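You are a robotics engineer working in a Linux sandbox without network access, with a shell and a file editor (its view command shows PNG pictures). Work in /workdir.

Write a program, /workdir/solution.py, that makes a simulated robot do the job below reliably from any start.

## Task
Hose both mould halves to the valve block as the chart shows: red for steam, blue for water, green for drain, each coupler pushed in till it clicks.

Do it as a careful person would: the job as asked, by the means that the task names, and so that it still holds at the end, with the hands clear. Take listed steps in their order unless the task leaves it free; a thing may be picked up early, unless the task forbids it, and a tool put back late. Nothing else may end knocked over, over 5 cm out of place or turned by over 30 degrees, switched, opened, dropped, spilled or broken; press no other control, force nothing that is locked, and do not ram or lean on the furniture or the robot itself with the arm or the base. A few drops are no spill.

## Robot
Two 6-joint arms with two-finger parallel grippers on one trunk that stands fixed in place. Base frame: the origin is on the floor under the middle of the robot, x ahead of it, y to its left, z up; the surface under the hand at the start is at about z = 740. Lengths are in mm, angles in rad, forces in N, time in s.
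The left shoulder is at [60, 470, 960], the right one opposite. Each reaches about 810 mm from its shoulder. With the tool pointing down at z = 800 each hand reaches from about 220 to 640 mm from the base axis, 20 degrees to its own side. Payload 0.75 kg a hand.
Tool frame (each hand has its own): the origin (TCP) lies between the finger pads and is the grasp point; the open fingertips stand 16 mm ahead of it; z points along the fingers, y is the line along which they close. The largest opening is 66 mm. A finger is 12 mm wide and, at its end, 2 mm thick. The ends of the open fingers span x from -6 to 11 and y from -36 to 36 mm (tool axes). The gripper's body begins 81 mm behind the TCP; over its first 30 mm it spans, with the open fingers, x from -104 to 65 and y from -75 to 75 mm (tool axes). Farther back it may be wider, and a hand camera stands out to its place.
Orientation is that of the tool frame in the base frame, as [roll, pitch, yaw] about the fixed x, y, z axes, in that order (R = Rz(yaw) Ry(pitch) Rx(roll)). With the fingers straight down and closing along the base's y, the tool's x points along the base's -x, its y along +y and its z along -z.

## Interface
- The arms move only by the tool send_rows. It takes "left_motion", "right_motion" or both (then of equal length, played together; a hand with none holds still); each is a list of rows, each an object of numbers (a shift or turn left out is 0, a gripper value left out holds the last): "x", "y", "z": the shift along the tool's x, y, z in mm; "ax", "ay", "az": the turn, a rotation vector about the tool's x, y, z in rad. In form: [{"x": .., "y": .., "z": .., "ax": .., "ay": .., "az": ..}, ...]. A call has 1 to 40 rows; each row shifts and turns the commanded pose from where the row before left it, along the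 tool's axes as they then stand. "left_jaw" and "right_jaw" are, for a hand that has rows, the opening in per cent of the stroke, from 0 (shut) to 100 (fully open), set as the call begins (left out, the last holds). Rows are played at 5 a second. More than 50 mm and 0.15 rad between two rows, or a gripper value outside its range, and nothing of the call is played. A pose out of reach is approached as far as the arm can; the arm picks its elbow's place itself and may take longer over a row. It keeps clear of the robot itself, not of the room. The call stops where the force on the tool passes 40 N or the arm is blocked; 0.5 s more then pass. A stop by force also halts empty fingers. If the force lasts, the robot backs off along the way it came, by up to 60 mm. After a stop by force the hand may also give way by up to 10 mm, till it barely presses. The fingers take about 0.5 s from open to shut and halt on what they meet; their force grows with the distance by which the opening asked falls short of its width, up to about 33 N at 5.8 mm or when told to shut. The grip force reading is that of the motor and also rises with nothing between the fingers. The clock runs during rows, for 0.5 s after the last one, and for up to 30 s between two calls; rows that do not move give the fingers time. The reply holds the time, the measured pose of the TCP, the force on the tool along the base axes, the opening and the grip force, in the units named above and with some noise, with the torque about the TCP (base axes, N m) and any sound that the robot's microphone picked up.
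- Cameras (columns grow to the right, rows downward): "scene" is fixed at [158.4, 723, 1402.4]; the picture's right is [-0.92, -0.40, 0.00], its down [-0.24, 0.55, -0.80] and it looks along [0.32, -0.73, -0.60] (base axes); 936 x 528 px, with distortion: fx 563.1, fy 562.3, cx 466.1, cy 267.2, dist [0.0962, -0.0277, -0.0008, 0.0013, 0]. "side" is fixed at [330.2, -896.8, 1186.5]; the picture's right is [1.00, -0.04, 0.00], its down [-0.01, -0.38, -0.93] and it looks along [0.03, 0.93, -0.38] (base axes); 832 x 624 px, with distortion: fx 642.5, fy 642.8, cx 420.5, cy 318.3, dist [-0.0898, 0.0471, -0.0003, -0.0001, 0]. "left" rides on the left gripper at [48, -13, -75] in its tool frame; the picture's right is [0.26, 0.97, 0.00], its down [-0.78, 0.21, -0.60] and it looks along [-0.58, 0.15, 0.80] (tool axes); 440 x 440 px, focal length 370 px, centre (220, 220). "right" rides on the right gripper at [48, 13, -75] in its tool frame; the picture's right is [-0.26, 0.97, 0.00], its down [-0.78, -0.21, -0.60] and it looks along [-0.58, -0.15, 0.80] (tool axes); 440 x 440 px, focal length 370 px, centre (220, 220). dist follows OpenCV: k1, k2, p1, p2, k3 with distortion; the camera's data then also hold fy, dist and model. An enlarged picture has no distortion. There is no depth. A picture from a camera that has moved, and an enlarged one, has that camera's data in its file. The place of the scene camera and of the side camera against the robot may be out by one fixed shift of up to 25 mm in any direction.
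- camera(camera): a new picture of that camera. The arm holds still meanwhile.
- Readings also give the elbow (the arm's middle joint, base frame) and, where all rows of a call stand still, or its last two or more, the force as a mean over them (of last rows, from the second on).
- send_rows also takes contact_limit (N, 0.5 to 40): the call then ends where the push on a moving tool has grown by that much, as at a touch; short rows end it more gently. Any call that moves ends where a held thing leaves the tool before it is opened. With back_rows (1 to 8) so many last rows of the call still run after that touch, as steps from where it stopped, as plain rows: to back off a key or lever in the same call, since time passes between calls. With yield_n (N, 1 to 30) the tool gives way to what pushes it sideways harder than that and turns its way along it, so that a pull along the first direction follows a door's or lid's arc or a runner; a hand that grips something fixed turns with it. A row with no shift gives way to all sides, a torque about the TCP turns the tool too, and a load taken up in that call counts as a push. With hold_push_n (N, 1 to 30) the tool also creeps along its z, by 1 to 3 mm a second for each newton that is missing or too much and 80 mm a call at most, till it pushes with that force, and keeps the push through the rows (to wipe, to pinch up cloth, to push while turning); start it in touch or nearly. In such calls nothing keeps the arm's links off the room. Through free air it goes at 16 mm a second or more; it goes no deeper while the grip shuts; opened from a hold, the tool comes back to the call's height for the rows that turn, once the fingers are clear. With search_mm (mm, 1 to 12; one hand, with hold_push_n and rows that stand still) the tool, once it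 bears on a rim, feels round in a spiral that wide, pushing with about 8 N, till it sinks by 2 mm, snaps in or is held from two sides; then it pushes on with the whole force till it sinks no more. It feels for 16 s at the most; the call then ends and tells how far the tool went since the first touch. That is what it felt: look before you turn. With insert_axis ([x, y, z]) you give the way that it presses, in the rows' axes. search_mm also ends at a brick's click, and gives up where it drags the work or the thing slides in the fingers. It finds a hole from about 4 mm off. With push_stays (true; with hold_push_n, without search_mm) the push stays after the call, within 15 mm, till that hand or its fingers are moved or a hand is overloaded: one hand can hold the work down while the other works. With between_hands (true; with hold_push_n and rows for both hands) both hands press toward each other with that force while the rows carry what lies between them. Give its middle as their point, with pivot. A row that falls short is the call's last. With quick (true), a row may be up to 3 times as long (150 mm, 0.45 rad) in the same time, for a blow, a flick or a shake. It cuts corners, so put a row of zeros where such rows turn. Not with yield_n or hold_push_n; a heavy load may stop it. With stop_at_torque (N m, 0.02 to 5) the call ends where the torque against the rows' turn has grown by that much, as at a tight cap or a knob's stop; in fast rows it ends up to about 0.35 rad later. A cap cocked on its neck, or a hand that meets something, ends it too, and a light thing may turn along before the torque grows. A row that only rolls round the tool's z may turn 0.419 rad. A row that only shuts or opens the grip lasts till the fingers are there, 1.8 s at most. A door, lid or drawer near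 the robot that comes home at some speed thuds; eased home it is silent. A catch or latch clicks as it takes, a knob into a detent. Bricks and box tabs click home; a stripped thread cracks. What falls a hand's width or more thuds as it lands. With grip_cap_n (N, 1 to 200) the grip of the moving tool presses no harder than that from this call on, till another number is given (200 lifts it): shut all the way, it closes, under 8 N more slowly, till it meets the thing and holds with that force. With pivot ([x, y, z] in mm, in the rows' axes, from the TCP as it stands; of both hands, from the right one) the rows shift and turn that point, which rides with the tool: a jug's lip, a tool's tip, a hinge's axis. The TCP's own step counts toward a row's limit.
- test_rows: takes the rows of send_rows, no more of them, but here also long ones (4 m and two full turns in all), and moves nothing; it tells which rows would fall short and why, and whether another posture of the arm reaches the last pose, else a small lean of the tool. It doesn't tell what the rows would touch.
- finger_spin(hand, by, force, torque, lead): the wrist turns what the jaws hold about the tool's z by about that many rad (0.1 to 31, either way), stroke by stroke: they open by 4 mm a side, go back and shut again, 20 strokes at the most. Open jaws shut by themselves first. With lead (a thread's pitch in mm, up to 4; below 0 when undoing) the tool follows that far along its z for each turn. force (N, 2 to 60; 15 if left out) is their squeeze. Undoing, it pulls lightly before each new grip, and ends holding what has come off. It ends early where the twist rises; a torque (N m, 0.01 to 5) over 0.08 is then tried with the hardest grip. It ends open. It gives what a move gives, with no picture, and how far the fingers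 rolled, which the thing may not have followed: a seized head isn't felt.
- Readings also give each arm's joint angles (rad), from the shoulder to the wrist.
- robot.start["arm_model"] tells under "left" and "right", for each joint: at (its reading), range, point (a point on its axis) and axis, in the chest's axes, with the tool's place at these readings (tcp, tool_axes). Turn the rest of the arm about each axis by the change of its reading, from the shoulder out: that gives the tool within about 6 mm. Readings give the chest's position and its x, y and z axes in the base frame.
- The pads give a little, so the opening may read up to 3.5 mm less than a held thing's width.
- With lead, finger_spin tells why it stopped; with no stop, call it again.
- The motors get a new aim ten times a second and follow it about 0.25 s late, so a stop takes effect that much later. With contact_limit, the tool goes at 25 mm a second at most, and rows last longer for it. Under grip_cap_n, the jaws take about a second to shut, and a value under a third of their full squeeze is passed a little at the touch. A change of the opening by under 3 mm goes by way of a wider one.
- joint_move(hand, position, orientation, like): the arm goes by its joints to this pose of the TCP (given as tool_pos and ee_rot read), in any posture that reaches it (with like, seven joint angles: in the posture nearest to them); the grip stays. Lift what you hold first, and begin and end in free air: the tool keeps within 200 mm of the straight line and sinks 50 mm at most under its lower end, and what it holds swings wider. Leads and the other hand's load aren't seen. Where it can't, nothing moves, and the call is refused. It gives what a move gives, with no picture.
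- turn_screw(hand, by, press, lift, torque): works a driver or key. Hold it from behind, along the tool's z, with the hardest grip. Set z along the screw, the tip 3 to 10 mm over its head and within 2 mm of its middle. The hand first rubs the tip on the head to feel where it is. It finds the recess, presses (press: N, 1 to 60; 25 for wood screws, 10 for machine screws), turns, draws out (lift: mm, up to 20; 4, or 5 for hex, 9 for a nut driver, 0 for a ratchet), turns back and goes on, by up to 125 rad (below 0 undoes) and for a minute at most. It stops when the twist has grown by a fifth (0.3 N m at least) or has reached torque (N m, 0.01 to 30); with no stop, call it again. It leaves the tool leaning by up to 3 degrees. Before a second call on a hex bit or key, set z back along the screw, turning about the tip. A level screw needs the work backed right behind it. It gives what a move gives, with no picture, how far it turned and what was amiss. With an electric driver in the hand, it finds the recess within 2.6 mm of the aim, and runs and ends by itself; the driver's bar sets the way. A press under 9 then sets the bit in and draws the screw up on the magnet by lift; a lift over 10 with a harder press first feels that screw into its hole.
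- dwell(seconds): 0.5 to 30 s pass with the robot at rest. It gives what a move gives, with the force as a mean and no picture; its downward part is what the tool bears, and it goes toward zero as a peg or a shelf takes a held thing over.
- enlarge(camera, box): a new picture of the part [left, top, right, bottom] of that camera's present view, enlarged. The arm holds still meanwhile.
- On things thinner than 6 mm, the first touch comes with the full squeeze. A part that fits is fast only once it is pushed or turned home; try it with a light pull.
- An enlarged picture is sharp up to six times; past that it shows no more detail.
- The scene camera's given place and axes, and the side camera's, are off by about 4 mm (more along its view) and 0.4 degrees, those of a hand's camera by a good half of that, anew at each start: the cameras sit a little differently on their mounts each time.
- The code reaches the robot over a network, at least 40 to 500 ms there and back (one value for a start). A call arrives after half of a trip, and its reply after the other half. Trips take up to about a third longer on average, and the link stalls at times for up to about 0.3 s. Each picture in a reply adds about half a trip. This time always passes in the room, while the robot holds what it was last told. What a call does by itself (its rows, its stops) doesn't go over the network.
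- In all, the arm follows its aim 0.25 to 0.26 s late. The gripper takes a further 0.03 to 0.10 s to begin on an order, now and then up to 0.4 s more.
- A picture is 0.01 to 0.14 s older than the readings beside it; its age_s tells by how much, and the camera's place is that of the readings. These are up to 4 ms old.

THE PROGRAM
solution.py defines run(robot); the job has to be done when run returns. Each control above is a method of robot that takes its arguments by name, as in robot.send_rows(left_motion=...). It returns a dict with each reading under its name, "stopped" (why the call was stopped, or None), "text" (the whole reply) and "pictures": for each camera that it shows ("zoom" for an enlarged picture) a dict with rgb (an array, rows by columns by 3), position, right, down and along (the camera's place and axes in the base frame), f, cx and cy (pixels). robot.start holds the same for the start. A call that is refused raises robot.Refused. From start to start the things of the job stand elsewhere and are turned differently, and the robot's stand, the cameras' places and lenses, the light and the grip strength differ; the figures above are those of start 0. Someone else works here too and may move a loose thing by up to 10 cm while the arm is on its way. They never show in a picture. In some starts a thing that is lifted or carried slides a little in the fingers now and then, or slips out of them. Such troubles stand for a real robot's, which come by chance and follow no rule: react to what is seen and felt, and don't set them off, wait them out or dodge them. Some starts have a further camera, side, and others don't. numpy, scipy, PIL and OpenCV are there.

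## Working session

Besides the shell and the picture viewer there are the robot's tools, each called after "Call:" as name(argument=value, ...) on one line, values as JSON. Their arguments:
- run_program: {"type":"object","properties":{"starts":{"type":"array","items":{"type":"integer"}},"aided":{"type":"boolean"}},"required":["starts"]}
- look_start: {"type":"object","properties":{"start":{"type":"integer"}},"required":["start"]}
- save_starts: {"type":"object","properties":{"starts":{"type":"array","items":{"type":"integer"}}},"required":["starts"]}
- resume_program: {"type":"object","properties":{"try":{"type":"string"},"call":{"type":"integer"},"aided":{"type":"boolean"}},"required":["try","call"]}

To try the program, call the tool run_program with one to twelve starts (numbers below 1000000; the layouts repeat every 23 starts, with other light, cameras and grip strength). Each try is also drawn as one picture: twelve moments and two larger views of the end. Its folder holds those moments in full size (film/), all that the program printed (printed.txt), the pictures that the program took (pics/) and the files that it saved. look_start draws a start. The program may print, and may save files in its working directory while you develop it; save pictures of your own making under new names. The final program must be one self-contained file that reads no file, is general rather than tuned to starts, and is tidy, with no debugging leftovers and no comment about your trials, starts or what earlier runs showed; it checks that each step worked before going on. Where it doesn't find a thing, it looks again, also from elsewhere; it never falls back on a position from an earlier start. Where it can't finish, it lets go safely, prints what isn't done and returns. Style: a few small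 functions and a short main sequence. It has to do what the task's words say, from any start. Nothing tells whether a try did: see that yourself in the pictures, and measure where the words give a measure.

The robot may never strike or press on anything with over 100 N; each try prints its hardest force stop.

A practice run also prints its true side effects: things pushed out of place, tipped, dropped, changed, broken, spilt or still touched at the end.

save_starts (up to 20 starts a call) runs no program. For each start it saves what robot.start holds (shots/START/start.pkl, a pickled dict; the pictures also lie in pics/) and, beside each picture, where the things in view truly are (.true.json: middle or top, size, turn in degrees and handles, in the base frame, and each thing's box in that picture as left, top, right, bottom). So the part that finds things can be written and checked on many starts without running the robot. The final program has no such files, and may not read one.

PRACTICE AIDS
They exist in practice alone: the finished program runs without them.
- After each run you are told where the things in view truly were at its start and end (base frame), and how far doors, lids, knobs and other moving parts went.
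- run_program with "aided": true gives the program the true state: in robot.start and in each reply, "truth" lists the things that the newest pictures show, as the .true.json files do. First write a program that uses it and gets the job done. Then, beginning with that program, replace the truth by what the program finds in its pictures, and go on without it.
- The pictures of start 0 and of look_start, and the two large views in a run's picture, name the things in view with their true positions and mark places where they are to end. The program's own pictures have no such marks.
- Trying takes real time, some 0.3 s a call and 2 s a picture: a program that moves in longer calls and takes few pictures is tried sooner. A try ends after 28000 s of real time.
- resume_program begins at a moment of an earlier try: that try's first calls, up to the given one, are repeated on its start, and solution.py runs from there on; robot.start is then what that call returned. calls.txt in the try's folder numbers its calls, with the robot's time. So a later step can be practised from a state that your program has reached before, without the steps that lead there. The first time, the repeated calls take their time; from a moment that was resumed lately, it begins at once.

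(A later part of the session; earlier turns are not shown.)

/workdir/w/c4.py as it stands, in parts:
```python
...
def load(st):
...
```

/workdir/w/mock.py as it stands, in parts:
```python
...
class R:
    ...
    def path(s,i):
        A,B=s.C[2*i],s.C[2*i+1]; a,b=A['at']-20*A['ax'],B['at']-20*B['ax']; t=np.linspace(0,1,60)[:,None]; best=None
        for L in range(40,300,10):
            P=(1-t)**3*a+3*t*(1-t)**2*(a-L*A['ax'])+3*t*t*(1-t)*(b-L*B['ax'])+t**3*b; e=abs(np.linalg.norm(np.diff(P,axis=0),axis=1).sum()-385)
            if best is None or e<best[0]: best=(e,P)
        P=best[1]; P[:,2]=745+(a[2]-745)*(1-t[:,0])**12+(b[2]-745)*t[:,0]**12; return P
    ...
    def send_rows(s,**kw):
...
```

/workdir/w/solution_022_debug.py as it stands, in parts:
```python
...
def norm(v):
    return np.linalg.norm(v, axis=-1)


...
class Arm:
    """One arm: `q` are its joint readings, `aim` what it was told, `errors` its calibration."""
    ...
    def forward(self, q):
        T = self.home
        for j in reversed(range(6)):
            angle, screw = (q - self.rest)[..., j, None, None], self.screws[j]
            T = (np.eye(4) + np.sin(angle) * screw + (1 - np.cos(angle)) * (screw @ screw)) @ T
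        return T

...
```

```bash
cd /workdir && d=runs/022_start179; n=$(grep -n "t 193.30" $d/log.txt | cut -d: -f1); sed -n "$((n-32)),$((n+8))p" $d/log.txt | cut -c1-200; python3 - <<'EOF'
import json,numpy as np
np.set_printoptions(precision=2,suppress=True)
for d,a,b in (('022_start179',180,197),('022_start191',636,648),('021_start145',506,514)):
    print(d)
    for l in open('/workdir/runs/%s/moves.jsonl'%d):
        m=json.loads(l)
        if a<m['t']<b: print(m['t'],np.array(m['goal']),np.array(m['q']))
EOF
```

```text
PIC 29 sight
PIC 30 sight
askew -0.00
r t 176.30 at [345.2   2.8 796.8] lag [-6  5 -6 -1 -1 -6] F [ -8.2 -12.5   1.1] w 25.70
   off [-2.2 -3.2 -4.7] [-0.7  0.7 -0.4]
r t 177.10 at [348.8   7.1 786.3] lag [ 3  6  0 -7 -2 -2] F [-4.4 -7.2  2.2] w 25.70
   off [1.4 1.1 1.8] [ 0.3 -0.2  0.2]
r t 178.30 at [349.9   7.7 764.3] lag [ 3 12  5 -2 -2  6] F [1.4 2.2 3.3] w 25.70
   off [2.5 1.7 4.8] [ 0.4 -0.6  0.1]
r t 179.50 at [348.7   8.2 763.7] lag [ 1  9  8 -2 -5  5] F [-3.4 -4.7  5.9] w 6.90
hose colour 1.00 1.00
PIC 31 gripped
r t 180.70 at [330.2   6.4 783.1] lag [ 13 -20  13   4  -3   0] F [ 9.3 13.3 -3.1] w 6.60
   off [7.8 0.2 3.6] [ 0.5 -0.6 -0.8]
r t 181.90 at [326.8   1.6 832. ] lag [ 24 -23  -6   6  12  -6] F [ 3.6 -0.2 -6.3] w 6.60
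   off [ 4.5 -4.7 -5.4] [-0.3  0.1 -0.5]
r t 182.90 at [336.1  10.9 887. ] lag [ 16   9 -19   7  13  -9] F [ -4.  -13.2  -3.8] w 6.60
   off [-1.1 -2.  -0. ] [-0.3  0.1 -0.2]
r t 184.10 at [355.6  25.  917.4] lag [  7 -36  -2  16  -1 -15] F [ 6.2  5.9 -7.2] w 6.60
   off [-2.2  2.7 -6.1] [-0.8 -0.   0.2]
PIC 32 scene
r t 186.80 at [454.3 -67.5 921.9] lag [-11 -33   5 -10  10  -9] F [11.9 14.3 -4.8] w 6.60
   off [-8.8 12.7  2.9] [1.7 0.3 1.1]
r t 188.00 at [447.2 -98.2 878.9] lag [ -8   4   6 -19  12   3] F [4.3 6.4 0.4] w 6.90
   off [-1.1  3.2  4.3] [ 0.5 -0.4  0.5]
r t 189.00 at [421.4 -95.6 853.2] lag [ -1 -32  34 -12  -4   0] F [13.8 16.  -4.3] w 6.90
   off [ 6.5 -0.2  4.2] [-0.1 -0.4 -0.4]
r t 190.20 at [397.1 -91.7 816. ] lag [ 5  7 29 -8  6  2] F [6.8 7.6 2.2] w 6.90
   off [ 3.3 -0.6  2.8] [ 0.7 -0.4 -0.3]
r t 191.20 at [388.8 -89.9 776.2] lag [  9  18  20 -15  12   3] F [7.9 9.  2.4] w 6.90
   off [ 1.7 -1.1  3.7] [ 0.4 -0.3 -0.2]
PIC 33 scene
r t 193.30 at [392.1 -85.2 775.3] lag [   8 -189  -82  -16  320   -2] F [-0.2  0.7  0.5] w 30.00 right hand out of reach, approached as far as the arm can: row 1 (row 1: the arm can't take that pose f
RESYNC
   off [   3.5    5.  -114.7] [ 1.2 -1.  -0.3]
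r t 195.30 at [341.9 -96.7 876. ] lag [ -3   7 -92   8  65 -14] F [ 3.   4.2 -2.3] w 66.00
   off [ -9.3 -10.5 -14. ] [-0.6 -0.3 -0.4]
r t 196.90 at [ 400.2 -137.   931.9] lag [  -8   53 -128    4   63   -6] F [-8.5 -8.1 -2.9] w 66.00
   off [-13.2 -11.3 -16. ] [-1.6  2.5  0.8]
PIC 34 over
r t 198.90 at [377.1 -54.4 923.1] lag [  -6   82 -186    1   93   -5] F [ -8.5 -13.4  -1.4] w 66.00
022_start179
180.7 [ 1.08  0.89  1.11 -0.02  1.14  2.23] [ 1.07  0.89  1.1  -0.02  1.14  2.24]
181.9 [ 1.08  0.8   1.07 -0.02  1.26  2.23] [ 1.07  0.8   1.08 -0.02  1.25  2.23]
182.9 [ 1.06  0.81  0.88 -0.02  1.44  2.22] [ 1.06  0.81  0.89 -0.02  1.44  2.22]
184.1 [1.01 0.75 0.89 0.08 1.36 2.15] [1.02 0.77 0.87 0.07 1.37 2.16]
186.8 [0.74 0.71 0.98 0.11 1.34 0.72] [0.76 0.7  0.98 0.14 1.33 0.72]
188.0 [ 0.77  0.72  1.08 -0.02  1.33  0.78] [ 0.78  0.72  1.08 -0.01  1.32  0.78]
189.0 [ 0.83  0.68  1.25 -0.02  1.2   0.83] [ 0.82  0.69  1.22 -0.02  1.22  0.84]
190.2 [ 0.86  0.7   1.35 -0.02  1.08  0.87] [ 0.86  0.69  1.36 -0.01  1.07  0.87]
191.2 [ 0.88  0.76  1.38 -0.02  0.99  0.88] [ 0.87  0.75  1.39 -0.02  0.98  0.88]
193.3 [ 0.87  0.58  1.29 -0.02  1.25  0.88] [ 0.87  0.75  1.39 -0.01  0.95  0.89]
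195.3 [ 0.94  0.49  1.44 -0.02  1.16  0.95] [ 0.94  0.47  1.53 -0.03  1.1   0.97]
196.9 [ 0.79  0.5   1.22 -0.02  1.41  0.36] [ 0.78  0.49  1.3  -0.01  1.39  0.35]
022_start191
637.2 [-0.15 -0.13  2.37  0.01  1.21  1.21] [-0.15 -0.12  2.38  0.01  1.19  1.21]
640.1 [-0.07 -0.12  2.1   0.06  1.14 -0.02] [-0.07 -0.12  2.1   0.06  1.14 -0.01]
642.2 [ 0.05  0.05  2.48  0.1   0.24 -0.08] [ 0.05  0.05  2.47  0.09  0.26 -0.09]
644.1 [ 0.05  0.11  2.54  0.37  0.03 -0.37] [ 0.05  0.11  2.55  0.03  0.02 -0.02]
645.1 [ 0.05  0.2   2.52 -0.79 -0.05  0.79] [ 0.05  0.12  2.55 -0.05  0.02  0.07]
647.0 [ 0.05 -0.23  2.51  0.05  0.41 -0.03] [ 0.04 -0.23  2.52  0.05  0.39 -0.04]
021_start145
508.0 [-0.17  0.31  2.4   1.42  0.04 -1.14] [-0.17  0.31  2.4   1.66  0.04 -1.38]
509.6 [-0.17  0.36  2.38  1.89  0.04 -1.61] [-0.17  0.37  2.38  2.05  0.04 -1.77]
511.9 [-0.16  0.24  2.44  1.09  0.04 -0.79] [-0.17  0.37  2.38  2.13  0.02 -1.84]
```

```bash
cd /workdir && d=runs/022_start179; n=$(grep -n "t 193.30" $d/log.txt | cut -d: -f1); sed -n "$((n)),$((n+130))p" $d/log.txt | grep -E "^r t|RESY|FAIL" | cut -c1-150 | head -24; echo; d=runs/022_start191; n=$(grep -n "t 645.10" $d/log.txt | cut -d: -f1); sed -n "$((n)),$((n+60))p" $d/log.txt | grep -E "^l t|RESY|FAIL" | cut -c1-150 | head -12; echo;  d=runs/021_start145; n=$(grep -n "t 511.90" $d/log.txt | cut -d: -f1); sed -n "$((n)),$((n+60))p" $d/log.txt | grep -E "^l t|RESY|FAIL" | cut -c1-150 | head -12; grep -nE " (19[0-5])\.[0-9] s" runs/022_start179/calls.txt
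```

```text
r t 193.30 at [392.1 -85.2 775.3] lag [   8 -189  -82  -16  320   -2] F [-0.2  0.7  0.5] w 30.00 right hand out of reach, approached as far as the arm
RESYNC
r t 195.30 at [341.9 -96.7 876. ] lag [ -3   7 -92   8  65 -14] F [ 3.   4.2 -2.3] w 66.00
r t 196.90 at [ 400.2 -137.   931.9] lag [  -8   53 -128    4   63   -6] F [-8.5 -8.1 -2.9] w 66.00
r t 198.90 at [377.1 -54.4 923.1] lag [  -6   82 -186    1   93   -5] F [ -8.5 -13.4  -1.4] w 66.00
r t 201.90 at [ 396.7 -218.1  934.1] lag [ -9  32 -96   4  49 -11] F [ 7.6  7.2 -0.1] w 66.00
r t 205.20 at [420.4  53.1 775.4] lag [ -13   32 -110   46   60  -48] F [-2.  -2.7  2.8] w 66.00
r t 209.80 at [ 288.7 -443.7 1003. ] lag [ 37  39 -61  -5  19  45] F [5.1 2.8 2. ] w 66.00
r t 224.90 at [399.9  77.8 788.1] lag [-15  35 -99  60  58 -66] F [2.2 1.9 2.8] w 66.00
FAILED [9] the coupler is not where it was
r t 229.60 at [ 292.6 -441.3  995.8] lag [ 24  27 -65  -3  38  28] F [6.6 1.3 1.4] w 66.00
r t 245.20 at [238.4  42.4 925.2] lag [ -25   48 -133   15   58  -34] F [ -3.3 -12.5  -0.6] w 66.00
r t 247.20 at [342.4  42.6 814.9] lag [ -12   55 -152   20   77  -36] F [ -7.1 -13.8   1.9] w 26.10
r t 248.40 at [350.9   5.3 804.4] lag [  -9   10 -104   13   62  -24] F [ 6.7 13.5 -3.7] w 26.10
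r t 249.50 at [349.4  31.5 780.3] lag [ -14   50 -146   18   71  -23] F [ -6.8 -11.9   2.4] w 26.10
r t 250.30 at [351.5  36.2 763.5] lag [ -24   57 -127   28   65  -37] F [ -9.6 -14.8  13.7] w 26.40
r t 251.70 at [359.1  46.9 763.2] lag [ -36  100 -114   27   46  -34] F [-14.  -20.   32.3] w 27.10
r t 252.30 at [363.6  46.2 764.5] lag [ -29   98 -108   30   45  -33] F [1.6 2.  1.7] w 26.40 stopped in row 1 (right hand): the force on the tool pas
RESYNC
r t 254.70 at [353.2  42.7 881.8] lag [ -1 -20 -14  -1   6  -4] F [-0.9 -0.4 -4.5] w 29.40
FAILED [9] the fingers did not close on the hose
r t 258.30 at [ 300.8 -438.5 1005.1] lag [  8  -2  -5 -24  12  20] F [5.6 2.2 2.1] w 65.30
r t 274.30 at [271.5  44.7 942.5] lag [ -8  19 -23  -5   3   4] F [-1.4 -4.5  0. ] w 65.30
r t 276.30 at [359.7  63.1 839.1] lag [-11  27 -45   0  15 -10] F [ -6.8 -13.9   1.3] w 25.40

l t 645.10 at [375.7 452.  801.1] lag [ -17  101  -32 -700  -83  684] F [-1.9 -0.2  3.7] w 2.20 left hand out of reach, approached as far as the arm c
RESYNC
l t 647.00 at [358.4 456.2 884.1] lag [  8 -21 -20   2  24   8] F [-0.5 -1.3 -4.2] w 30.20
FAILED [1, 4] a move was stopped
l t 648.70 at [320.  445.3 949. ] lag [ 12 -15 -19  -1  18  21] F [-0.5  0.9 -3.8] w 65.90
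l t 650.80 at [294.  472.9 996.7] lag [ -1   0 -17   2  20   0] F [-5.9  0.  -2.6] w 65.90
l t 654.50 at [245.4 568.3 833.4] lag [ -6 -13  16  -3   0  17] F [1.  0.5 3.7] w 25.90
l t 656.00 at [272.5 543.6 834. ] lag [ 11 -10  -1  -2   7  21] F [-5.4 -1.3  1.2] w 25.90
l t 657.40 at [249.2 538.2 795.4] lag [ 11 -10  22  -8  -5  12] F [ 0.8 -0.3  3.2] w 25.90
l t 658.30 at [241.2 529.1 781.6] lag [ 3 -3 19 -2 -7  4] F [0.7 1.7 2.9] w 25.90
l t 659.60 at [235.3 520.6 757.5] lag [ 6 -9 24 -3 -9  7] F [1.4 2.  2.6] w 25.90
l t 660.90 at [235.  520.4 757.2] lag [  6 -10  23  -3  -8   8] F [1.1 1.1 1.9] w 7.20

l t 511.90 at [418.6 519.3 759.3] lag [   14  -143    69 -1060    14  1070] F [5.4 1.1 0.2] w 17.30 left hand out of reach, approached as far as the a
RESYNC
l t 514.20 at [411.  509.2 769.8] lag [ -2  13  -7  95   0 -94] F [1.  1.2 3.1] w 17.30
l t 516.20 at [392.9 511.8 887.1] lag [ -4  -2 -23  19   1 -17] F [-0.4  0.4 -4.3] w 30.20
FAILED [1, 4] a move was stopped
l t 517.70 at [342.8 482.9 949.2] lag [ -8   5 -23  13  -2 -12] F [-0.7  0.7 -4. ] w 65.90
l t 519.70 at [294.  512.5 998.5] lag [-15  22 -28   0   5 -16] F [-6.1 -2.2 -2.7] w 65.90
l t 522.90 at [247.4 574.2 797. ] lag [ 4 17 -5  6  2 -5] F [0.  1.8 1.5] w 25.90
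l t 523.80 at [237.1 568.9 779.6] lag [ 4 15 -4 -2  2 -4] F [1.3 1.3 2.7] w 25.90
l t 525.00 at [235.8 554.7 758.2] lag [ 5 16 -4 10  7 -6] F [0.8 1.1 3.4] w 25.90
l t 526.30 at [235.2 553.2 758.1] lag [ 0 16 -7 11  8 -7] F [-0.3  0.3  1.7] w 6.80
l t 528.00 at [231.9 555.6 777.7] lag [ 3 -1 -5  0  1  3] F [ 4.5  2.9 -4.1] w 6.80
156:156 190.2 s send_rows
157:157 191.2 s send_rows
158:158 191.2 s camera
159:159 193.3 s send_rows
160:160 195.3 s send_rows
```

```bash
cd /workdir && cat > solution.py <<'EOF'
import numpy as np
def show(tag, r):
    print(tag, r['t'], r['right_tool_pos'], r['right_ee_rot'], r['right_joint angles'], r['right_force'], [l for l in r['text'].split('\n') if not l.startswith(('t:', 'left_', 'right_', 'chest'))])
def run(robot):
    r = robot.send_rows(right_motion=[{'x': 0.}] * 2); show('still', r)
    print(robot.test_rows(right_motion=[{'x': 0.}] * 2)['text'])
    r = robot.send_rows(right_motion=[{'x': 0.}] * 2, right_jaw=45); show('open', r)
    print(robot.test_rows(right_motion=[{'x': 0.}] * 2)['text'])
    r = robot.send_rows(right_motion=[{'x': 0.}] * 2); show('still', r)
    for k in range(2):
        try:
            r = robot.joint_move(hand='right', position=r['right_tool_pos'], orientation=r['right_ee_rot'], like=r['right_joint angles']); show('jm', r)
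        except robot.Refused as e:
            print('refused', e)
        r = robot.send_rows(right_motion=[{'z': -40.}] * 3 + [{'x': 0.}]); show('up', r)
EOF
```

```text
(no output)
```

Call:
resume_program(try="022_start179", call=158)

```text
start 179: the program ran to its end; ended at 200 s after 9 calls; force stops 0; side effects: none; picture: runs/024_start179/film.png
truly, at the start (base frame, mm): green hose middle [345.0, 485.0, 747.0]; green coupler middle [457.0, 514.0, 749.0], turned -91.0 degrees; green coupler middle [458.0, 482.0, 750.0], turned -74.0 degrees; red hose middle [385.0, 431.0, 749.0]; red coupler middle [498.0, 398.0, 749.0], turned -121.0 degrees; red coupler middle [479.0, 366.0, 750.0], turned -108.0 degrees; blue hose middle [354.0, 247.0, 745.0]; blue coupler middle [470.0, 214.0, 749.0], turned -123.0 degrees; blue coupler middle [431.0, 153.0, 749.0], turned -123.0 degrees; green hose middle [388.0, 137.0, 748.0]; green coupler middle [503.0, 153.0, 749.0], turned -96.0 degrees; green coupler middle [496.0, 81.0, 750.0], turned -95.0 degrees; blue hose middle [390.0, 15.0, 745.0]; blue coupler middle [501.0, -31.0, 749.0], turned -130.0 degrees; blue coupler middle [455.0, -86.0, 749.0], turned -130.0 degrees; red hose middle [301.0, -251.0, 745.0]
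truly, at the end (base frame, mm): green hose middle [345.0, 485.0, 747.0]; green coupler middle [457.0, 514.0, 749.0], turned -91.0 degrees; green coupler middle [458.0, 482.0, 750.0], turned -74.0 degrees; red hose middle [385.0, 431.0, 749.0]; red coupler middle [498.0, 398.0, 749.0], turned -121.0 degrees; red coupler middle [479.0, 366.0, 750.0], turned -108.0 degrees; blue hose middle [354.0, 247.0, 745.0]; blue coupler middle [470.0, 214.0, 749.0], turned -123.0 degrees; blue coupler middle [431.0, 153.0, 749.0], turned -123.0 degrees; green hose middle [388.0, 138.0, 748.0]; green coupler middle [503.0, 153.0, 749.0], turned -96.0 degrees; green coupler middle [496.0, 81.0, 750.0], turned -96.0 degrees; blue hose middle [390.0, 3.0, 745.0]; blue coupler middle [516.0, -2.0, 749.0], turned -111.0 degrees; blue coupler middle [472.0, -90.0, 749.0], turned -119.0 degrees; red hose middle [396.0, 77.0, 760.0]
still 192.3 [386.6, -86.0, 775.2] [3.138, 0.024, -3.14] [0.873, 0.754, 0.0, 1.393, -0.019, 0.977, 0.881] [8.3, 9.0, 2.6] ["right joints allow a turn about the tool's z of: [2.094, -3.84]"]
every row is in reach
open 194.4 [389.0, -81.8, 775.3] [3.117, 0.038, 3.136] [0.873, 0.752, 0.0, 1.393, -0.016, 0.953, 0.887] [0.6, 0.6, -0.9] ["right hand out of reach, approached as far as the arm can: row 1 (row 1: the arm can't take that pose from this posture; short by 0.0 mm and 0.07 rad)", "right joints allow a turn about the tool's z of: [2.094, -3.84]"]
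every row is in reach
still 195.4 [389.0, -81.8, 775.4] [3.117, 0.038, 3.136] [0.873, 0.752, 0.0, 1.393, -0.016, 0.953, 0.887] [-0.1, 1.3, -1.3] ["right joints allow a turn about the tool's z of: [2.094, -3.84]"]
jm 196.3 [388.6, -82.3, 771.9] [3.118, 0.035, 3.135] [0.873, 0.759, 0.0, 1.393, -0.014, 0.951, 0.887] [0.5, 0.0, 2.1] []
up 197.6 [385.5, -86.3, 873.7] [3.14, 0.021, 3.129] [0.873, 0.597, 0.0, 1.318, -0.014, 1.213, 0.888] [4.9, 5.8, -8.6] ["right joints allow a turn about the tool's z of: [2.094, -3.84]"]
jm 198.5 [385.9, -85.2, 869.5] [3.138, 0.019, 3.129] [0.873, 0.606, 0.0, 1.316, -0.012, 1.204, 0.888] [3.8, 4.0, 0.4] []
up 199.9 [382.2, -90.4, 970.5] [-3.105, -0.01, 3.119] [0.873, 0.541, 0.0, 1.084, -0.014, 1.552, 0.894] [-0.7, -1.9, -4.6] ["right joints allow a turn about the tool's z of: [2.094, -3.84]"]
```

```bash
cd /workdir && cp w/solution_022_debug.py solution.py; cat > w/lagstat.py <<'EOF'
import json,sys,numpy as np
np.set_printoptions(precision=0,suppress=True,linewidth=200)
rows=[]
for d in sys.argv[1:]:
    for l in open(d+'/moves.jsonl'):
        m=json.loads(l)
        if m['stopped']: continue
        lag=1e3*(np.array(m['aim'])-m['q'])
        rows.append((d[5:],m['side'],m['t'],m['held'],lag,np.array(m['off'][:3])))
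L=np.abs([r[4] for r in rows if '179' not in r[0]])
for p in (50,90,99,99.7,99.9,100): print(p,np.percentile(L,p,axis=0))
big=[r for r in rows if np.abs(r[4])[[0,1,2,4]].max()>85 and '179' not in r[0]]
print(len(rows),len(big))
for r in big[:45]: print(*r)
EOF
python3 w/lagstat.py runs/022_* runs/021_* runs/020_*
```

```text
50 [ 5.  8.  8. 10.  6.  7.]
90 [11. 20. 18. 26. 15. 21.]
99 [28. 35. 35. 56. 31. 52.]
99.7 [66. 43. 47. 86. 42. 86.]
99.9 [ 80.  50.  59. 144.  48. 151.]
100 [ 94.  67.  79. 348.  67. 352.]
12451 5
021_start145 left 918.0 True [-94.  17.  -2. -31.  -3.   6.] [ -3. -18.  -1.]
021_start145 left 919.1 True [-87.  18. -13. -54. -10.  32.] [ -8. -16.  -3.]
021_start145 left 920.2 True [-87.  20.   0. -48. -25.  27.] [ -4. -15.  -1.]
021_start160 left 881.9 False [-85.  49.   3. -20. -11.  -3.] [-15. -19.  22.]
020_start129 right 437.2 False [ 91. -52.  -1.  48.  41.   8.] [ 16. -16. -12.]
```

```bash
cd /workdir && cat w/off.py | head -40; d=runs/022_start191; n=$(grep -n "t 645.10" $d/log.txt | cut -d: -f1); sed -n "$((n-34)),$((n+1))p" $d/log.txt | grep -v "   off" | cut -c1-150; d=runs/021_start145; n=$(grep -n "t 511.90" $d/log.txt | cut -d: -f1); sed -n "$((n-24)),$((n+1))p" $d/log.txt | grep -v "   off" | cut -c1-150
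```

```text
# offline helper: load solution as module, make Views from run pictures (calibration refitted from the survey pictures)
import sys,os,glob,json,pickle,importlib.util,numpy as np,cv2
from PIL import Image
cwd=os.getcwd(); os.chdir('/workdir/w/mock')
spec=importlib.util.spec_from_file_location('S','/workdir/solution.py'); S=importlib.util.module_from_spec(spec); spec.loader.exec_module(S); os.chdir(cwd)
def pic(f):
    p=json.load(open(f[:-4]+'.json')); p['rgb']=np.array(Image.open(f).convert('RGB')); p['file']=f; return p
class FakeArm:
    def __init__(s,white): s.white=white; s.q=None
    def camera_pose(s,q): return q
def white(d,side):
    near=pic('%s/pics/000_%s.png'%(d,side))['rgb'][:140].reshape(-1,3).astype(float)
    return np.median(near[near.sum(1)>=np.median(near.sum(1))],0)
def rawview(d,f):
    side='left' if 'left' in f.split('/')[-1] else 'right'; p=pic(f); a=FakeArm(white(d,side)); a.q=S.Arm.picture_pose(p); return S.View(a,p)
def files(d): return sorted(glob.glob(d+'/pics/*.png'),key=lambda f:int(os.path.basename(f).split('_')[0]))
l t 616.50 at [437.4 131.9 778.6] lag [  1 -28  13   9 -13  -6] F [ 7.  -5.2 -5.4] w 7.60
l t 618.00 at [435.9 125.5 865.8] lag [  1 -37   1  11  -7  -2] F [ 0.5 -1.7 -6.9] w 7.20
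l t 619.50 at [438.9 128.  959.3] lag [ -5 -37   9   9 -12  -8] F [ 0.4 -1.2 -4.7] w 7.20
l t 621.00 at [ 438.6  127.6 1045.2] lag [-10 -38  15  15 -12  -8] F [ 0.3 -2.2 -4.8] w 7.20
PIC 105 scene
l t 628.90 at [ 389.3  508.5 1038.2] lag [ -6 -12   7  -4  -5  11] F [8.2 1.1 1.5] w 7.20
l t 630.40 at [360.7 509.7 954. ] lag [-5 -5 11 -7 -3 -2] F [ 6.9 -0.3  1.6] w 7.20
l t 631.90 at [293.6 508.7 909.3] lag [ -2  -1   7 -11  -3   5] F [ 6.7 -0.1 -0.3] w 7.20
l t 633.40 at [252.9 507.6 845.8] lag [ -3  13  13 -13  -5   5] F [ 1.  -0.5  3.3] w 7.60
l t 635.00 at [235.1 506.3 774.4] lag [ -1  24   4 -16 -20   4] F [-3.8 -0.3  2.8] w 7.60
PIC 106 scene
l t 637.20 at [246.9 507.  885.1] lag [ 2 -8 -4 -6  5  6] F [-0.3 -1.2 -4.2] w 30.20
l t 640.10 at [358.1 490.3 947.2] lag [ 5 -8 -3 -3 -5 -6] F [ 0.1  0.8 -3.1] w 65.90
PIC 107 over
PLAN left 4 <B [399.7 448.1 749.5] [1.0, -0.08, 0.0] q0.69> 0.35 [0, 0.15, -0.15, 0.30, -0.30] True -2.13
STATE 1 True [0.00, 0.00] [-114.75  312.77  749.5 ] True 1
l t 642.20 at [377.9 449.9 825.7] lag [  4  20  13   6 -22  -1] F [0.5 1.5 3.7] w 65.90
close <B [399.7 448.1 749.5] [1.0, -0.08, 0.0] q0.69> <B [399.9 448.  748.9] [0.99, -0.09, 0.09] q0.64>
PIC 108 close
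way in 0.00 4.00 [0. 0. 0.] 0.00 0.00 0.00
l t 644.10 at [376.3 451.8 803.8] lag [ -10   20    8  348  -18 -352] F [1.1 1.2 3.1] w 2.20
l t 645.10 at [375.7 452.  801.1] lag [ -17  101  -32 -700  -83  684] F [-1.9 -0.2  3.7] w 2.20 left hand out of reach, approached as far as the arm c
RESYNC
PLAN left 4 <B [416.5 513.9 749.5] [0.94, 0.34, 0.0] q0.59> 0.35 [0, 0.15, -0.15, 0.30, -0.30] True -1.52
STATE 1 True [0.00, 0.00] [-95.61 378.6  749.5 ] True 1
l t 500.70 at [396.6 504.7 820.7] lag [  8   2  -9 -25  20  23] F [2.2 1.  4.1] w 65.90
close <B [416.5 513.9 749.5] [0.94, 0.34, 0.0] q0.59> <B [415.8 513.9 749.4] [0.94, 0.35, 0.05] q0.65>
PIC 82 close
way in -0.15 4.00 [-6.08 -6.55 -0.37] 0.00 0.00 0.00
l t 502.40 at [390.7 501.5 806.1] lag [  -5   -3   -4 -199    7  201] F [ 1.  -0.2  1.3] w 1.10
l t 503.70 at [402.2 506.1 790.4] lag [  -2   -3  -12 -279   -7  275] F [-5.5 -2.   2.4] w 1.10
l t 504.70 at [403.  508.8 780.5] lag [  7  -1  -7 -44 -12  40] F [-5.9  0.5  4.2] w 1.10
l t 505.60 at [406.3 512.7 778.9] lag [  -6    0  -14 -274   -3  266] F [-4.9 -1.3  3.4] w 1.10
l t 506.90 at [406.3 512.7 778.7] lag [  -3   -2  -13 -255   -7  250] F [-5.  -1.6  3.1] w 26.30
close <B [415.8 513.9 749.4] [0.94, 0.35, 0.05] q0.65> <B [416.8 513.9 750. ] [0.94, 0.35, 0.04] q0.70>
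PIC 83 close
l t 508.00 at [414.1 516.  771.9] lag [  -5   -1  -14 -307   -9  301] F [-4.1 -0.6  3.6] w 26.30
l t 509.60 at [420.2 516.4 759.4] lag [   4   -4   -9 -184  -14  183] F [-3.   1.   1.9] w 26.30
l t 510.90 at [420.4 516.7 759.5] lag [   3   -5   -9 -209  -11  204] F [-4.4  0.1  2.7] w 17.30
held <B [7.8 0.2 7.1] [-0.93, -0.01, 0.36] q0.70>
l t 511.90 at [418.6 519.3 759.3] lag [   14  -143    69 -1060    14  1070] F [5.4 1.1 0.2] w 17.30 left hand out of reach, approached as far as the a
RESYNC
```

```bash
cd /workdir && cat > w/q5.py <<'EOF'
import json,sys,numpy as np,pickle,glob
sys.path.insert(0,'w'); from off import S
np.set_printoptions(precision=2,suppress=True,linewidth=200)
class R: start=pickle.load(open(sorted(glob.glob('shots/*/start.pkl'))[0],'rb'))
arms={s:S.Arm(R,s) for s in ('left','right')}
rows=[]
for d in sys.argv[1:]:
    for l in open(d+'/moves.jsonl'):
        m=json.loads(l); g=np.array(m['goal']); a=arms[m['side']]; T=a.forward(g)
        out=T[:3,3]-200*T[:3,2]-a.shoulder
        rows.append((d[5:],m['side'],m['t'],m['held'],g,T,out,np.array(m['aim'])-m['q']))
G=np.array([r[4] for r in rows]); O=np.array([r[6] for r in rows]); d=S.norm(O)
el=np.arcsin(O[:,2]/d); fore=G[:,1]+G[:,2]
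e=fore-(np.pi/2-el)
for k in (600,620,650,700):
    r=e-np.arccos(d/k); print(k,np.percentile(r,[0,1,50,99,100]))
c=np.polyfit(d,e,1); print(c*[1000,1],np.percentile(e-np.polyval(c,d),[0,1,50,99,100]))
print([(int(x),round(float(np.interp(x,np.sort(d),e[np.argsort(d)])),2)) for x in range(220,600,30)])
print('q5',np.percentile(G[:,4],[0,.1,.5,1,2,5,10]),'q3',np.percentile(G[:,2],[90,99,99.9,100]))
last=None
for r in rows:
    if r[4][4]<.22 and (r[0],r[2]//60)!=last:
        last=(r[0],r[2]//60); print(r[0],r[1],r[2],r[3],r[4],r[5][:3,3].round(),r[5][:3,2],r[7][3].round(2))
EOF
python3 w/q5.py runs/022_* runs/021_* runs/020_*
```

```text
600 [0.02 0.02 0.02 0.04 0.08]
620 [-0.1  -0.07 -0.01  0.01  0.02]
650 [-0.24 -0.19 -0.06 -0.01  0.  ]
700 [-0.38 -0.32 -0.12 -0.03 -0.02]
[-2.58  1.87] [-0.16 -0.1   0.01  0.03  0.03]
[(220, 1.23), (250, 1.17), (280, 1.11), (310, 1.05), (340, 0.99), (370, 0.93), (400, 0.86), (430, 0.79), (460, 0.72), (490, 0.64), (520, 0.54), (550, 0.44), (580, 0.3)]
q5 [-0.05  0.06  0.11  0.15  0.2   0.3   0.4 ] q3 [2.26 2.51 2.6  2.64]
022_start145 left 415.2 False [-0.12  0.13  2.46  0.39  0.18 -0.52] [390. 497. 809.] [ 0.38 -0.02 -0.93] -0.02
022_start145 left 420.9 False [-0.11  0.35  2.39  0.85  0.06 -0.96] [407. 498. 760.] [ 0.36 -0.01 -0.93] -0.05
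022_start145 left 517.3 False [-0.01  0.14  2.44  0.09  0.16 -0.06] [396. 471. 809.] [ 0.38 -0.01 -0.92] 0.02
022_start145 left 615.9 False [ 0.03  0.16  2.4  -0.05  0.2   0.17] [405. 461. 809.] [ 0.37 -0.   -0.93] -0.02
022_start159 left 525.5 False [ 0.07  0.18  2.4  -0.36  0.21  0.52] [404. 462. 806.] [ 0.36  0.05 -0.93] -0.01
022_start159 left 638.5 False [ 0.07  0.17  2.4   0.02  0.21 -0.06] [402. 446. 806.] [ 0.35 -0.03 -0.94] -0.0
022_start161 right 25.0 False [ 0.3   0.35  2.19 -0.05  0.22  0.09] [ 446. -352.  790.] [ 0.36  0.1  -0.93] -0.06
022_start167 left 464.8 False [ 0.18  0.3   2.32 -0.43  0.2   0.69] [416. 424. 779.] [ 0.33  0.03 -0.94] -0.08
022_start168 left 288.5 False [-0.13  0.14  2.45  0.4   0.19 -0.53] [391. 498. 809.] [ 0.38 -0.02 -0.93] -0.03
022_start168 left 475.3 True [ 0.07  0.3   2.26 -0.09  0.2   0.23] [442. 445. 791.] [ 0.37 -0.01 -0.93] -0.03
022_start168 left 563.5 False [ 0.72  0.64  1.81 -0.62  0.21  0.92] [463. 149. 760.] [ 0.45 -0.23 -0.87] 0.03
022_start168 left 831.5 False [-0.26  0.33  2.27 -0.42  0.2   0.75] [421. 582. 780.] [ 0.31  0.17 -0.93] -0.02
022_start179 right 351.5 False [ 0.74  0.46  2.   -0.85  0.21  1.1 ] [ 434. -170.  803.] [ 0.48  0.23 -0.84] -0.0
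022_start179 right 360.2 True [ 0.72  0.52  1.94 -0.85  0.2   1.09] [ 448. -167.  787.] [ 0.48  0.23 -0.85] -0.03
022_start191 left 530.5 False [-0.12  0.13  2.45  0.38  0.19 -0.51] [390. 496. 809.] [ 0.38 -0.02 -0.93] 0.03
022_start191 left 644.1 False [ 0.05  0.11  2.54  0.37  0.03 -0.37] [381. 453. 807.] [ 0.44 -0.03 -0.9 ] 0.35
022_start191 left 685.7 False [-0.16  0.16  2.46 -0.82  0.15  1.16] [391. 545. 806.] [ 0.38  0.17 -0.91] 0.04
022_start191 left 787.4 False [ 0.03  0.16  2.4  -0.08  0.2   0.2 ] [404. 464. 809.] [ 0.37  0.01 -0.93] -0.04
021_start139 left 422.1 False [ 0.42  0.49  2.08 -0.16  0.21  0.1 ] [451. 304. 757.] [ 0.33 -0.11 -0.94] -0.03
021_start142 left 437.4 False [ 0.07  0.17  2.41 -0.2   0.22  0.18] [398. 453. 805.] [ 0.35  0.02 -0.94] -0.05
021_start142 left 558.6 False [ 0.09  0.41  2.18  0.24  0.19 -0.45] [459. 425. 768.] [ 0.35 -0.08 -0.93] -0.03
021_start142 left 672.3 False [ 0.12  0.45  2.17  0.39  0.2  -0.7 ] [454. 407. 756.] [ 0.31 -0.12 -0.94] -0.01
021_start143 right 121.9 False [ 0.51  0.46  2.14 -0.38  0.2   0.53] [ 424. -283.  758.] [ 0.34  0.1  -0.94] -0.03
021_start143 right 213.2 False [ 0.56  0.41  2.16 -0.28  0.22  0.37] [ 408. -264.  771.] [ 0.32  0.13 -0.94] -0.04
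021_start143 left 270.1 False [ 0.39  0.17  2.39  0.16  0.22 -0.38] [376. 332. 807.] [ 0.31 -0.17 -0.93] -0.04
021_start143 left 359.4 False [ 0.5   0.29  2.31 -0.08  0.17  0.  ] [387. 296. 789.] [ 0.33 -0.16 -0.93] -0.01
021_start143 left 360.2 False [ 0.5   0.32  2.3  -0.08  0.15  0.  ] [390. 294. 779.] [ 0.33 -0.16 -0.93] -0.04
021_start143 left 451.3 False [ 0.52  0.28  2.31 -0.33  0.19  0.39] [387. 298. 789.] [ 0.34 -0.13 -0.93] -0.01
021_start145 left 296.4 False [-0.12  0.13  2.45  0.37  0.19 -0.5 ] [390. 497. 809.] [ 0.37 -0.02 -0.93] -0.01
021_start145 left 300.6 False [-0.11  0.29  2.41  0.61  0.09 -0.73] [403. 497. 772.] [ 0.36 -0.01 -0.93] -0.04
021_start145 left 502.4 False [-0.16  0.13  2.49  0.6   0.09 -0.31] [391. 514. 809.] [ 0.43  0.02 -0.9 ] -0.2
021_start145 left 551.5 False [-0.15  0.27  2.36 -0.81  0.19  1.25] [408. 550. 788.] [ 0.34  0.19 -0.92] 0.03
021_start145 left 848.0 False [ 0.02  0.23  2.42  0.76  0.2  -1.1 ] [397. 437. 790.] [ 0.34 -0.14 -0.93] -0.08
021_start145 left 920.2 True [ 0.06  0.33  2.24 -0.06  0.13  0.15] [459. 448. 792.] [ 0.43 -0.02 -0.9 ] -0.05
021_start145 left 961.1 True [ 0.06  0.33  2.22 -0.04  0.18  0.13] [459. 448. 792.] [ 0.4  -0.02 -0.92] -0.03
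021_start149 left 320.3 False [-0.08  0.37  2.22  0.43  0.21 -0.72] [454. 485. 778.] [ 0.37 -0.06 -0.93] -0.01
021_start149 left 409.9 False [ 0.11  0.35  2.24  0.48  0.2  -0.79] [442. 411. 778.] [ 0.35 -0.13 -0.93] 0.02
021_start149 left 498.1 False [ 0.08  0.33  2.23  0.25  0.21 -0.45] [450. 427. 788.] [ 0.36 -0.08 -0.93] 0.01
021_start151 right 37.3 False [ 0.64  0.34  2.26 -0.97  0.2   1.42] [ 394. -262.  786.] [ 0.43  0.11 -0.9 ] -0.07
021_start151 left 406.5 False [ 0.18  0.02  2.64  0.68  0.19 -0.93] [322. 398. 807.] [ 0.3  -0.18 -0.94] -0.04
021_start151 left 549.2 False [ 0.23  0.48  2.1   0.1   0.22 -0.09] [468. 371. 758.] [ 0.33 -0.1  -0.94] -0.04
021_start151 left 677.5 False [ 0.23  0.46  2.14  0.1   0.2  -0.08] [457. 375. 758.] [ 0.33 -0.1  -0.94] -0.03
021_start154 right 23.4 False [ 0.36  0.34  2.14  0.35  0.13 -0.48] [ 471. -304.  816.] [ 0.46  0.22 -0.86] -0.08
021_start155 left 459.3 False [0.35 0.48 2.09 0.03 0.21 0.1 ] [458. 324. 760.] [ 0.33 -0.13 -0.93] -0.05
021_start158 left 553.5 False [ 0.3   0.5   2.08 -0.22  0.21  0.23] [471. 354. 755.] [ 0.35 -0.06 -0.93] -0.01
021_start159 left 465.9 False [ 0.13  0.21  2.46  0.82  0.18 -1.19] [380. 401. 787.] [ 0.32 -0.18 -0.93] 0.05
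021_start159 left 713.4 False [ 0.03  0.27  2.35  0.19  0.17 -0.29] [417. 453. 788.] [ 0.35 -0.04 -0.93] -0.12
021_start159 left 723.0 True [ 0.04  0.26  2.36  0.19  0.16 -0.27] [412. 448. 787.] [ 0.35 -0.05 -0.94] -0.1
021_start159 left 919.8 True [ 0.1   0.32  2.31 -0.52  0.08  0.58] [444. 440. 786.] [ 0.43 -0.   -0.9 ] 0.12
020_start115 right 26.5 False [ 0.3   0.34  2.2  -0.05  0.22  0.09] [ 445. -352.  790.] [ 0.36  0.1  -0.93] -0.05
020_start115 left 416.5 False [ 0.43  0.22  2.43  0.58  0.17 -0.84] [356. 315. 789.] [ 0.27 -0.23 -0.94] -0.06
020_start115 left 421.1 False [ 0.45  0.33  2.34  0.59  0.15 -0.83] [373. 300. 771.] [ 0.27 -0.22 -0.94] -0.06
020_start117 right 262.2 False [ 0.28  0.24  2.39  0.71  0.2  -0.99] [ 386. -350.  790.] [ 0.3   0.22 -0.93] -0.08
020_start117 left 541.0 False [ 0.58  0.3   2.32 -0.68  0.18  0.93] [383. 284. 787.] [ 0.38 -0.11 -0.92] -0.05
020_start118 right 29.5 False [ 0.31  0.39  2.22 -0.22  0.22  0.21] [ 426. -364.  765.] [ 0.31  0.05 -0.95] -0.05
020_start121 left 421.5 False [ 0.17  0.26  2.36 -0.33  0.18  0.51] [411. 422. 788.] [ 0.35 -0.   -0.94] -0.04
020_start122 left 479.4 False [-0.13  0.14  2.45  0.39  0.19 -0.53] [391. 499. 809.] [ 0.37 -0.02 -0.93] -0.07
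020_start122 left 480.2 False [-0.13  0.22  2.43  0.51  0.13 -0.64] [398. 500. 790.] [ 0.37 -0.02 -0.93] -0.04
020_start122 left 589.4 False [-0.32  0.33  2.42 -1.02  0.2   1.66] [357. 603. 758.] [ 0.21  0.25 -0.95] -0.07
020_start122 left 675.3 False [ 0.1   0.11  2.5   0.47  0.18 -0.63] [374. 422. 809.] [ 0.36 -0.12 -0.93] -0.05
020_start123 left 392.6 False [ 0.13  0.39  2.3  -0.86  0.21  1.31] [422. 454. 757.] [ 0.32  0.12 -0.94] -0.03
020_start123 left 494.9 False [ 0.09  0.32  2.27  0.39  0.2  -0.57] [438. 419. 787.] [ 0.36 -0.11 -0.93] -0.03
020_start123 left 604.0 False [ 0.1   0.31  2.27  0.34  0.22 -0.51] [436. 419. 787.] [ 0.34 -0.1  -0.93] 0.03
020_start124 right 239.6 False [ 0.51  0.17  2.4  -0.25  0.2   0.37] [ 365. -309.  807.] [ 0.34  0.14 -0.93] -0.04
020_start124 right 240.7 False [ 0.51  0.25  2.38 -0.32  0.15  0.44] [ 371. -306.  788.] [ 0.34  0.14 -0.93] -0.06
020_start124 left 412.0 False [ 0.74  0.36  2.24 -0.48  0.2   0.62] [358. 224. 778.] [ 0.32 -0.17 -0.93] -0.04
020_start125 left 439.1 False [ 0.27  0.38  2.31  0.97  0.22 -1.42] [399. 340. 760.] [ 0.26 -0.26 -0.93] -0.02
020_start129 left 618.7 False [ 0.28  0.37  2.22 -0.03  0.21  0.05] [435. 365. 776.] [ 0.33 -0.09 -0.94] -0.06
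020_start133 left 387.9 False [ 0.    0.4   2.21 -0.55  0.2   0.8 ] [453. 489. 767.] [ 0.35  0.1  -0.93] -0.03
020_start133 left 477.5 False [ 0.1   0.43  2.21  0.59  0.21 -0.8 ] [443. 409. 757.] [ 0.31 -0.15 -0.94] 0.01
```

```bash
cd /workdir && grep -H "HOSE GRIP" runs/02[012]_*/log.txt | awk '{ if ($4=="inf" || $4+0>1.2) print }' | sed 's/log.txt//; s/runs.//' | cut -c1-140; grep -h "HOSE GRIP" runs/02[012]_*/log.txt | wc -l; grep -h "^PLAN" runs/02[012]_*/log.txt | sed -E 's/.*> (\S+) .*/\1/' | sort | uniq -c; grep -h "^FAILED" runs/022_*/log.txt | sed -E 's/FAILED \[.*\] //' | sort | uniq -c
```

```text
020_start127/:HOSE GRIP right 22.03 [478.89 154.13 760.22] [ 0.08  0.52 -0.85] 21.00
020_start127/:HOSE GRIP right inf [0. 0. 0.] [0. 0. 1.] 0.00
020_start129/:HOSE GRIP right 1.71 [ 425.86 -118.22  757.5 ] [ 0.  0. -1.] 56.00
021_start145/:HOSE GRIP right 18.89 [319.21 255.74 760.22] [ 0.02  0.53 -0.85] 161.00
021_start145/:HOSE GRIP right 2.00 [352.82 120.98 758.3 ] [-0.03  0.48 -0.88] 21.00
021_start158/:HOSE GRIP right 1.65 [381.95 -59.32 757.5 ] [ 0.  0. -1.] 196.00
021_start158/:HOSE GRIP right 2.02 [472.88 -40.55 758.3 ] [ 0.43 -0.21 -0.88] 77.00
021_start159/:HOSE GRIP left inf [0. 0. 0.] [0. 0. 1.] 0.00
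021_start159/:HOSE GRIP left inf [0. 0. 0.] [0. 0. 1.] 0.00
021_start160/:HOSE GRIP right 1.87 [426.25 -84.66 758.46] [ 0.21 -0.13 -0.97] 77.00
021_start160/:HOSE GRIP left 1.40 [448.56  56.3  758.46] [ 0.24  0.06 -0.97] 21.00
021_start160/:HOSE GRIP right 1.33 [ 366.72 -115.45  757.5 ] [ 0.  0. -1.] 238.00
022_start158/:HOSE GRIP left 2.79 [509.85 293.67 757.5 ] [ 0.  0. -1.] 112.00
022_start158/:HOSE GRIP left 2.86 [501.07 280.58 757.5 ] [ 0.  0. -1.] 98.00
022_start158/:HOSE GRIP left 3.04 [499.83 271.93 757.5 ] [ 0.  0. -1.] 91.00
022_start158/:HOSE GRIP left 1.88 [404.99 255.37 757.5 ] [ 0.  0. -1.] 119.00
022_start161/:HOSE GRIP left 3.22 [455.45 222.95 757.5 ] [ 0.  0. -1.] 63.00
022_start161/:HOSE GRIP left 3.35 [450.12 208.27 757.5 ] [ 0.  0. -1.] 49.00
022_start167/:HOSE GRIP right inf [0. 0. 0.] [0. 0. 1.] 0.00
022_start168/:HOSE GRIP right 16.85 [314.45 248.82 760.22] [ 0.09  0.52 -0.85] 161.00
022_start168/:HOSE GRIP left 1.75 [463.94  16.71 758.46] [ 0.24  0.04 -0.97] 196.00
022_start168/:HOSE GRIP right 14.58 [311.03 237.32 760.22] [ 0.08  0.52 -0.85] 154.00
022_start168/:HOSE GRIP right 14.29 [315.08 233.38 760.22] [ 0.07  0.52 -0.85] 154.00
022_start168/:HOSE GRIP right 15.18 [432.29 144.   760.22] [ 0.1   0.52 -0.85] 21.00
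022_start168/:HOSE GRIP right 1.76 [378.31  14.45 757.5 ] [ 0.  0. -1.] 119.00
022_start168/:HOSE GRIP right 1.53 [370.45 -11.46 757.5 ] [ 0.  0. -1.] 133.00
022_start173/:HOSE GRIP right 22.14 [484.71 145.17 760.22] [ 0.11  0.52 -0.85] 21.00
022_start173/:HOSE GRIP right inf [0. 0. 0.] [0. 0. 1.] 0.00
022_start173/:HOSE GRIP right inf [0. 0. 0.] [0. 0. 1.] 0.00
240
      7 0.15
      9 0.25
    721 0.35
     29 0.45
     22 0.55
     17 a move was stopped
     11 something is in the way of the fingers
      3 the coupler is not where it was
      1 the fingers closed on 0 mm, which is no coupler
      4 the fingers did not close on the hose
      6 the hose is caught
      3 the port is out of reach with this grip
```

```bash
cd /workdir && python3 w/ev.py runs/022_start175 runs/022_start167 runs/022_start168 | cut -c1-700; d=runs/022_start175; grep -nE "hose colour|sight hose|FAILED|HOSE GRIP" $d/log.txt | cut -c1-140; grep -B3 "hose colour" $d/log.txt | grep -E " t " | cut -c1-120
```

```text
022_start175  r6@1~pp!p ok; r9@6pp!p ok; r10@12L196 r7@20pp!p ok; r10@26pp!p ok; r11@32L196 r8@40pp!p ok; r11@46pp!p ok; l5@51pp!p ok; l2@56ppp!p ok; l1@61L189 X(fingers did no); l1@67L189 X(fingers did no); l1@73pp!p ok; l4@78pp!p ok; l0@85L189 l3@93pp!p ok; l0@100ppp!p ok;
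022_start167  r6@1ppp!pFR ok; r9@8pp!p ok; r7@15L224R X(a move was sto); r10@23L0 r10@26~ppp!p ok; r7@31~pppBRGRpFRpFRGRpFRGRpFRGR<N_ X(port is out of); r7@37~pp!p ok; r11@42L196 r8@50ppp!p ok; r11@56pp!p ok; l5@61pp!p ok; l2@66ppp!p ok; l1@71L196 l4@79pp!p ok; l1@84ppp!p ok; l0@91L196^8 l0@101ppp!p ok; l3@106ppp!p ok;
022_start168  r6@1(relay)_ l6@6pp!p ok; r9@11pp!p ok; r10@18L217 r7@27~pp!p ok; r10@32~pp!p ok; l8@39L161(later); l5@42pp!p ok; l2@47 X(something is i); l2@50pp!p ok; l1@55L196(later); l3@58L231 l3@66~pp!p ok; l0@71ppp!p ok; l8@78L154~FR X(a move was sto); l8@85L154~ X(something is i); l11@92(relay)L21~_ r11@98~pp!p ok; l8@105L119^24 X(hose is caught); l8@112L133^38FR X(hose is caught); r8@118pp!p ok; l1@123L217 l4@131~pp!p ok; l1@136pppp< ok; AGAIN1 l1@145p!p AGAIN5 l5@145pp AGAIN6 l6@145pp AGAIN11 r11@145pp
172:HOSE GRIP right 0.05 [329.02 -90.13 757.5 ] [ 0.  0. -1.] 196.00
177:sight hose 0 0 0.88
188:hose colour 1.00 1.00
375:HOSE GRIP right 0.44 [237.63 -21.54 759.45] [-0.24 -0.03 -0.97] 196.00
380:sight hose 0 0 0.89
391:hose colour 1.00 1.00
715:HOSE GRIP left 0.20 [291.85 255.36 757.5 ] [ 0.  0. -1.] 189.00
720:sight hose 2 0 0.87
731:hose colour 0.28 0.94
735:FAILED [1, 4] the fingers did not close on the hose
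745:HOSE GRIP left 0.13 [294.12 263.5  757.5 ] [ 0.  0. -1.] 189.00
750:sight hose 6 1 0.79
761:hose colour 0.00 0.67
765:FAILED [1, 4] the fingers did not close on the hose
913:HOSE GRIP left 0.45 [233.71 336.36 758.3 ] [-0.26 -0.4  -0.88] 189.00
918:sight hose 4 -1 0.90
929:hose colour 0.94 0.94
r t 107.00 at [328.6 -91.3 756. ] lag [-6 11  1 -4 -4  6] F [-0.7 -1.1  3. ] w 25.50
r t 108.20 at [328.3 -91.4 755.8] lag [-6 12  0 -4 -3  6] F [-4.3 -3.2  4.1] w 6.80
r t 216.80 at [236.4 -21.4 760.6] lag [ 7 10  6  5 -4 -4] F [0.7 1.3 3.1] w 25.50
r t 218.10 at [235.8 -21.9 759.1] lag [ 7  8  5  5 -3 -4] F [ 0.1 -1.5  2.4] w 7.60
l t 383.70 at [293.9 254.2 758.1] lag [-2 14  9  2 -8  1] F [ 1.6 -0.7  3.5] w 25.50
l t 384.90 at [292.9 255.  757.4] lag [-2 14  6 -1 -7  4] F [-1.4  0.5  5.2] w 6.80
l t 402.10 at [298.5 259.9 765.2] lag [ -2  31  14  -4 -19   8] F [ 0.5  0.1 19.2] w 26.20
l t 403.30 at [292.6 262.6 759.7] lag [ -7  18   4 -10 -16   8] F [-2.2 -1.1  7.9] w 0.00
l t 488.60 at [234.3 334.9 759.5] lag [ -1  18   9   2 -13  -9] F [ 2.9 -0.3  3. ] w 25.80
l t 489.80 at [234.6 335.  758.9] lag [-1 17  8 -1 -9 -9] F [ 2.6 -0.9  2.6] w 6.80
```

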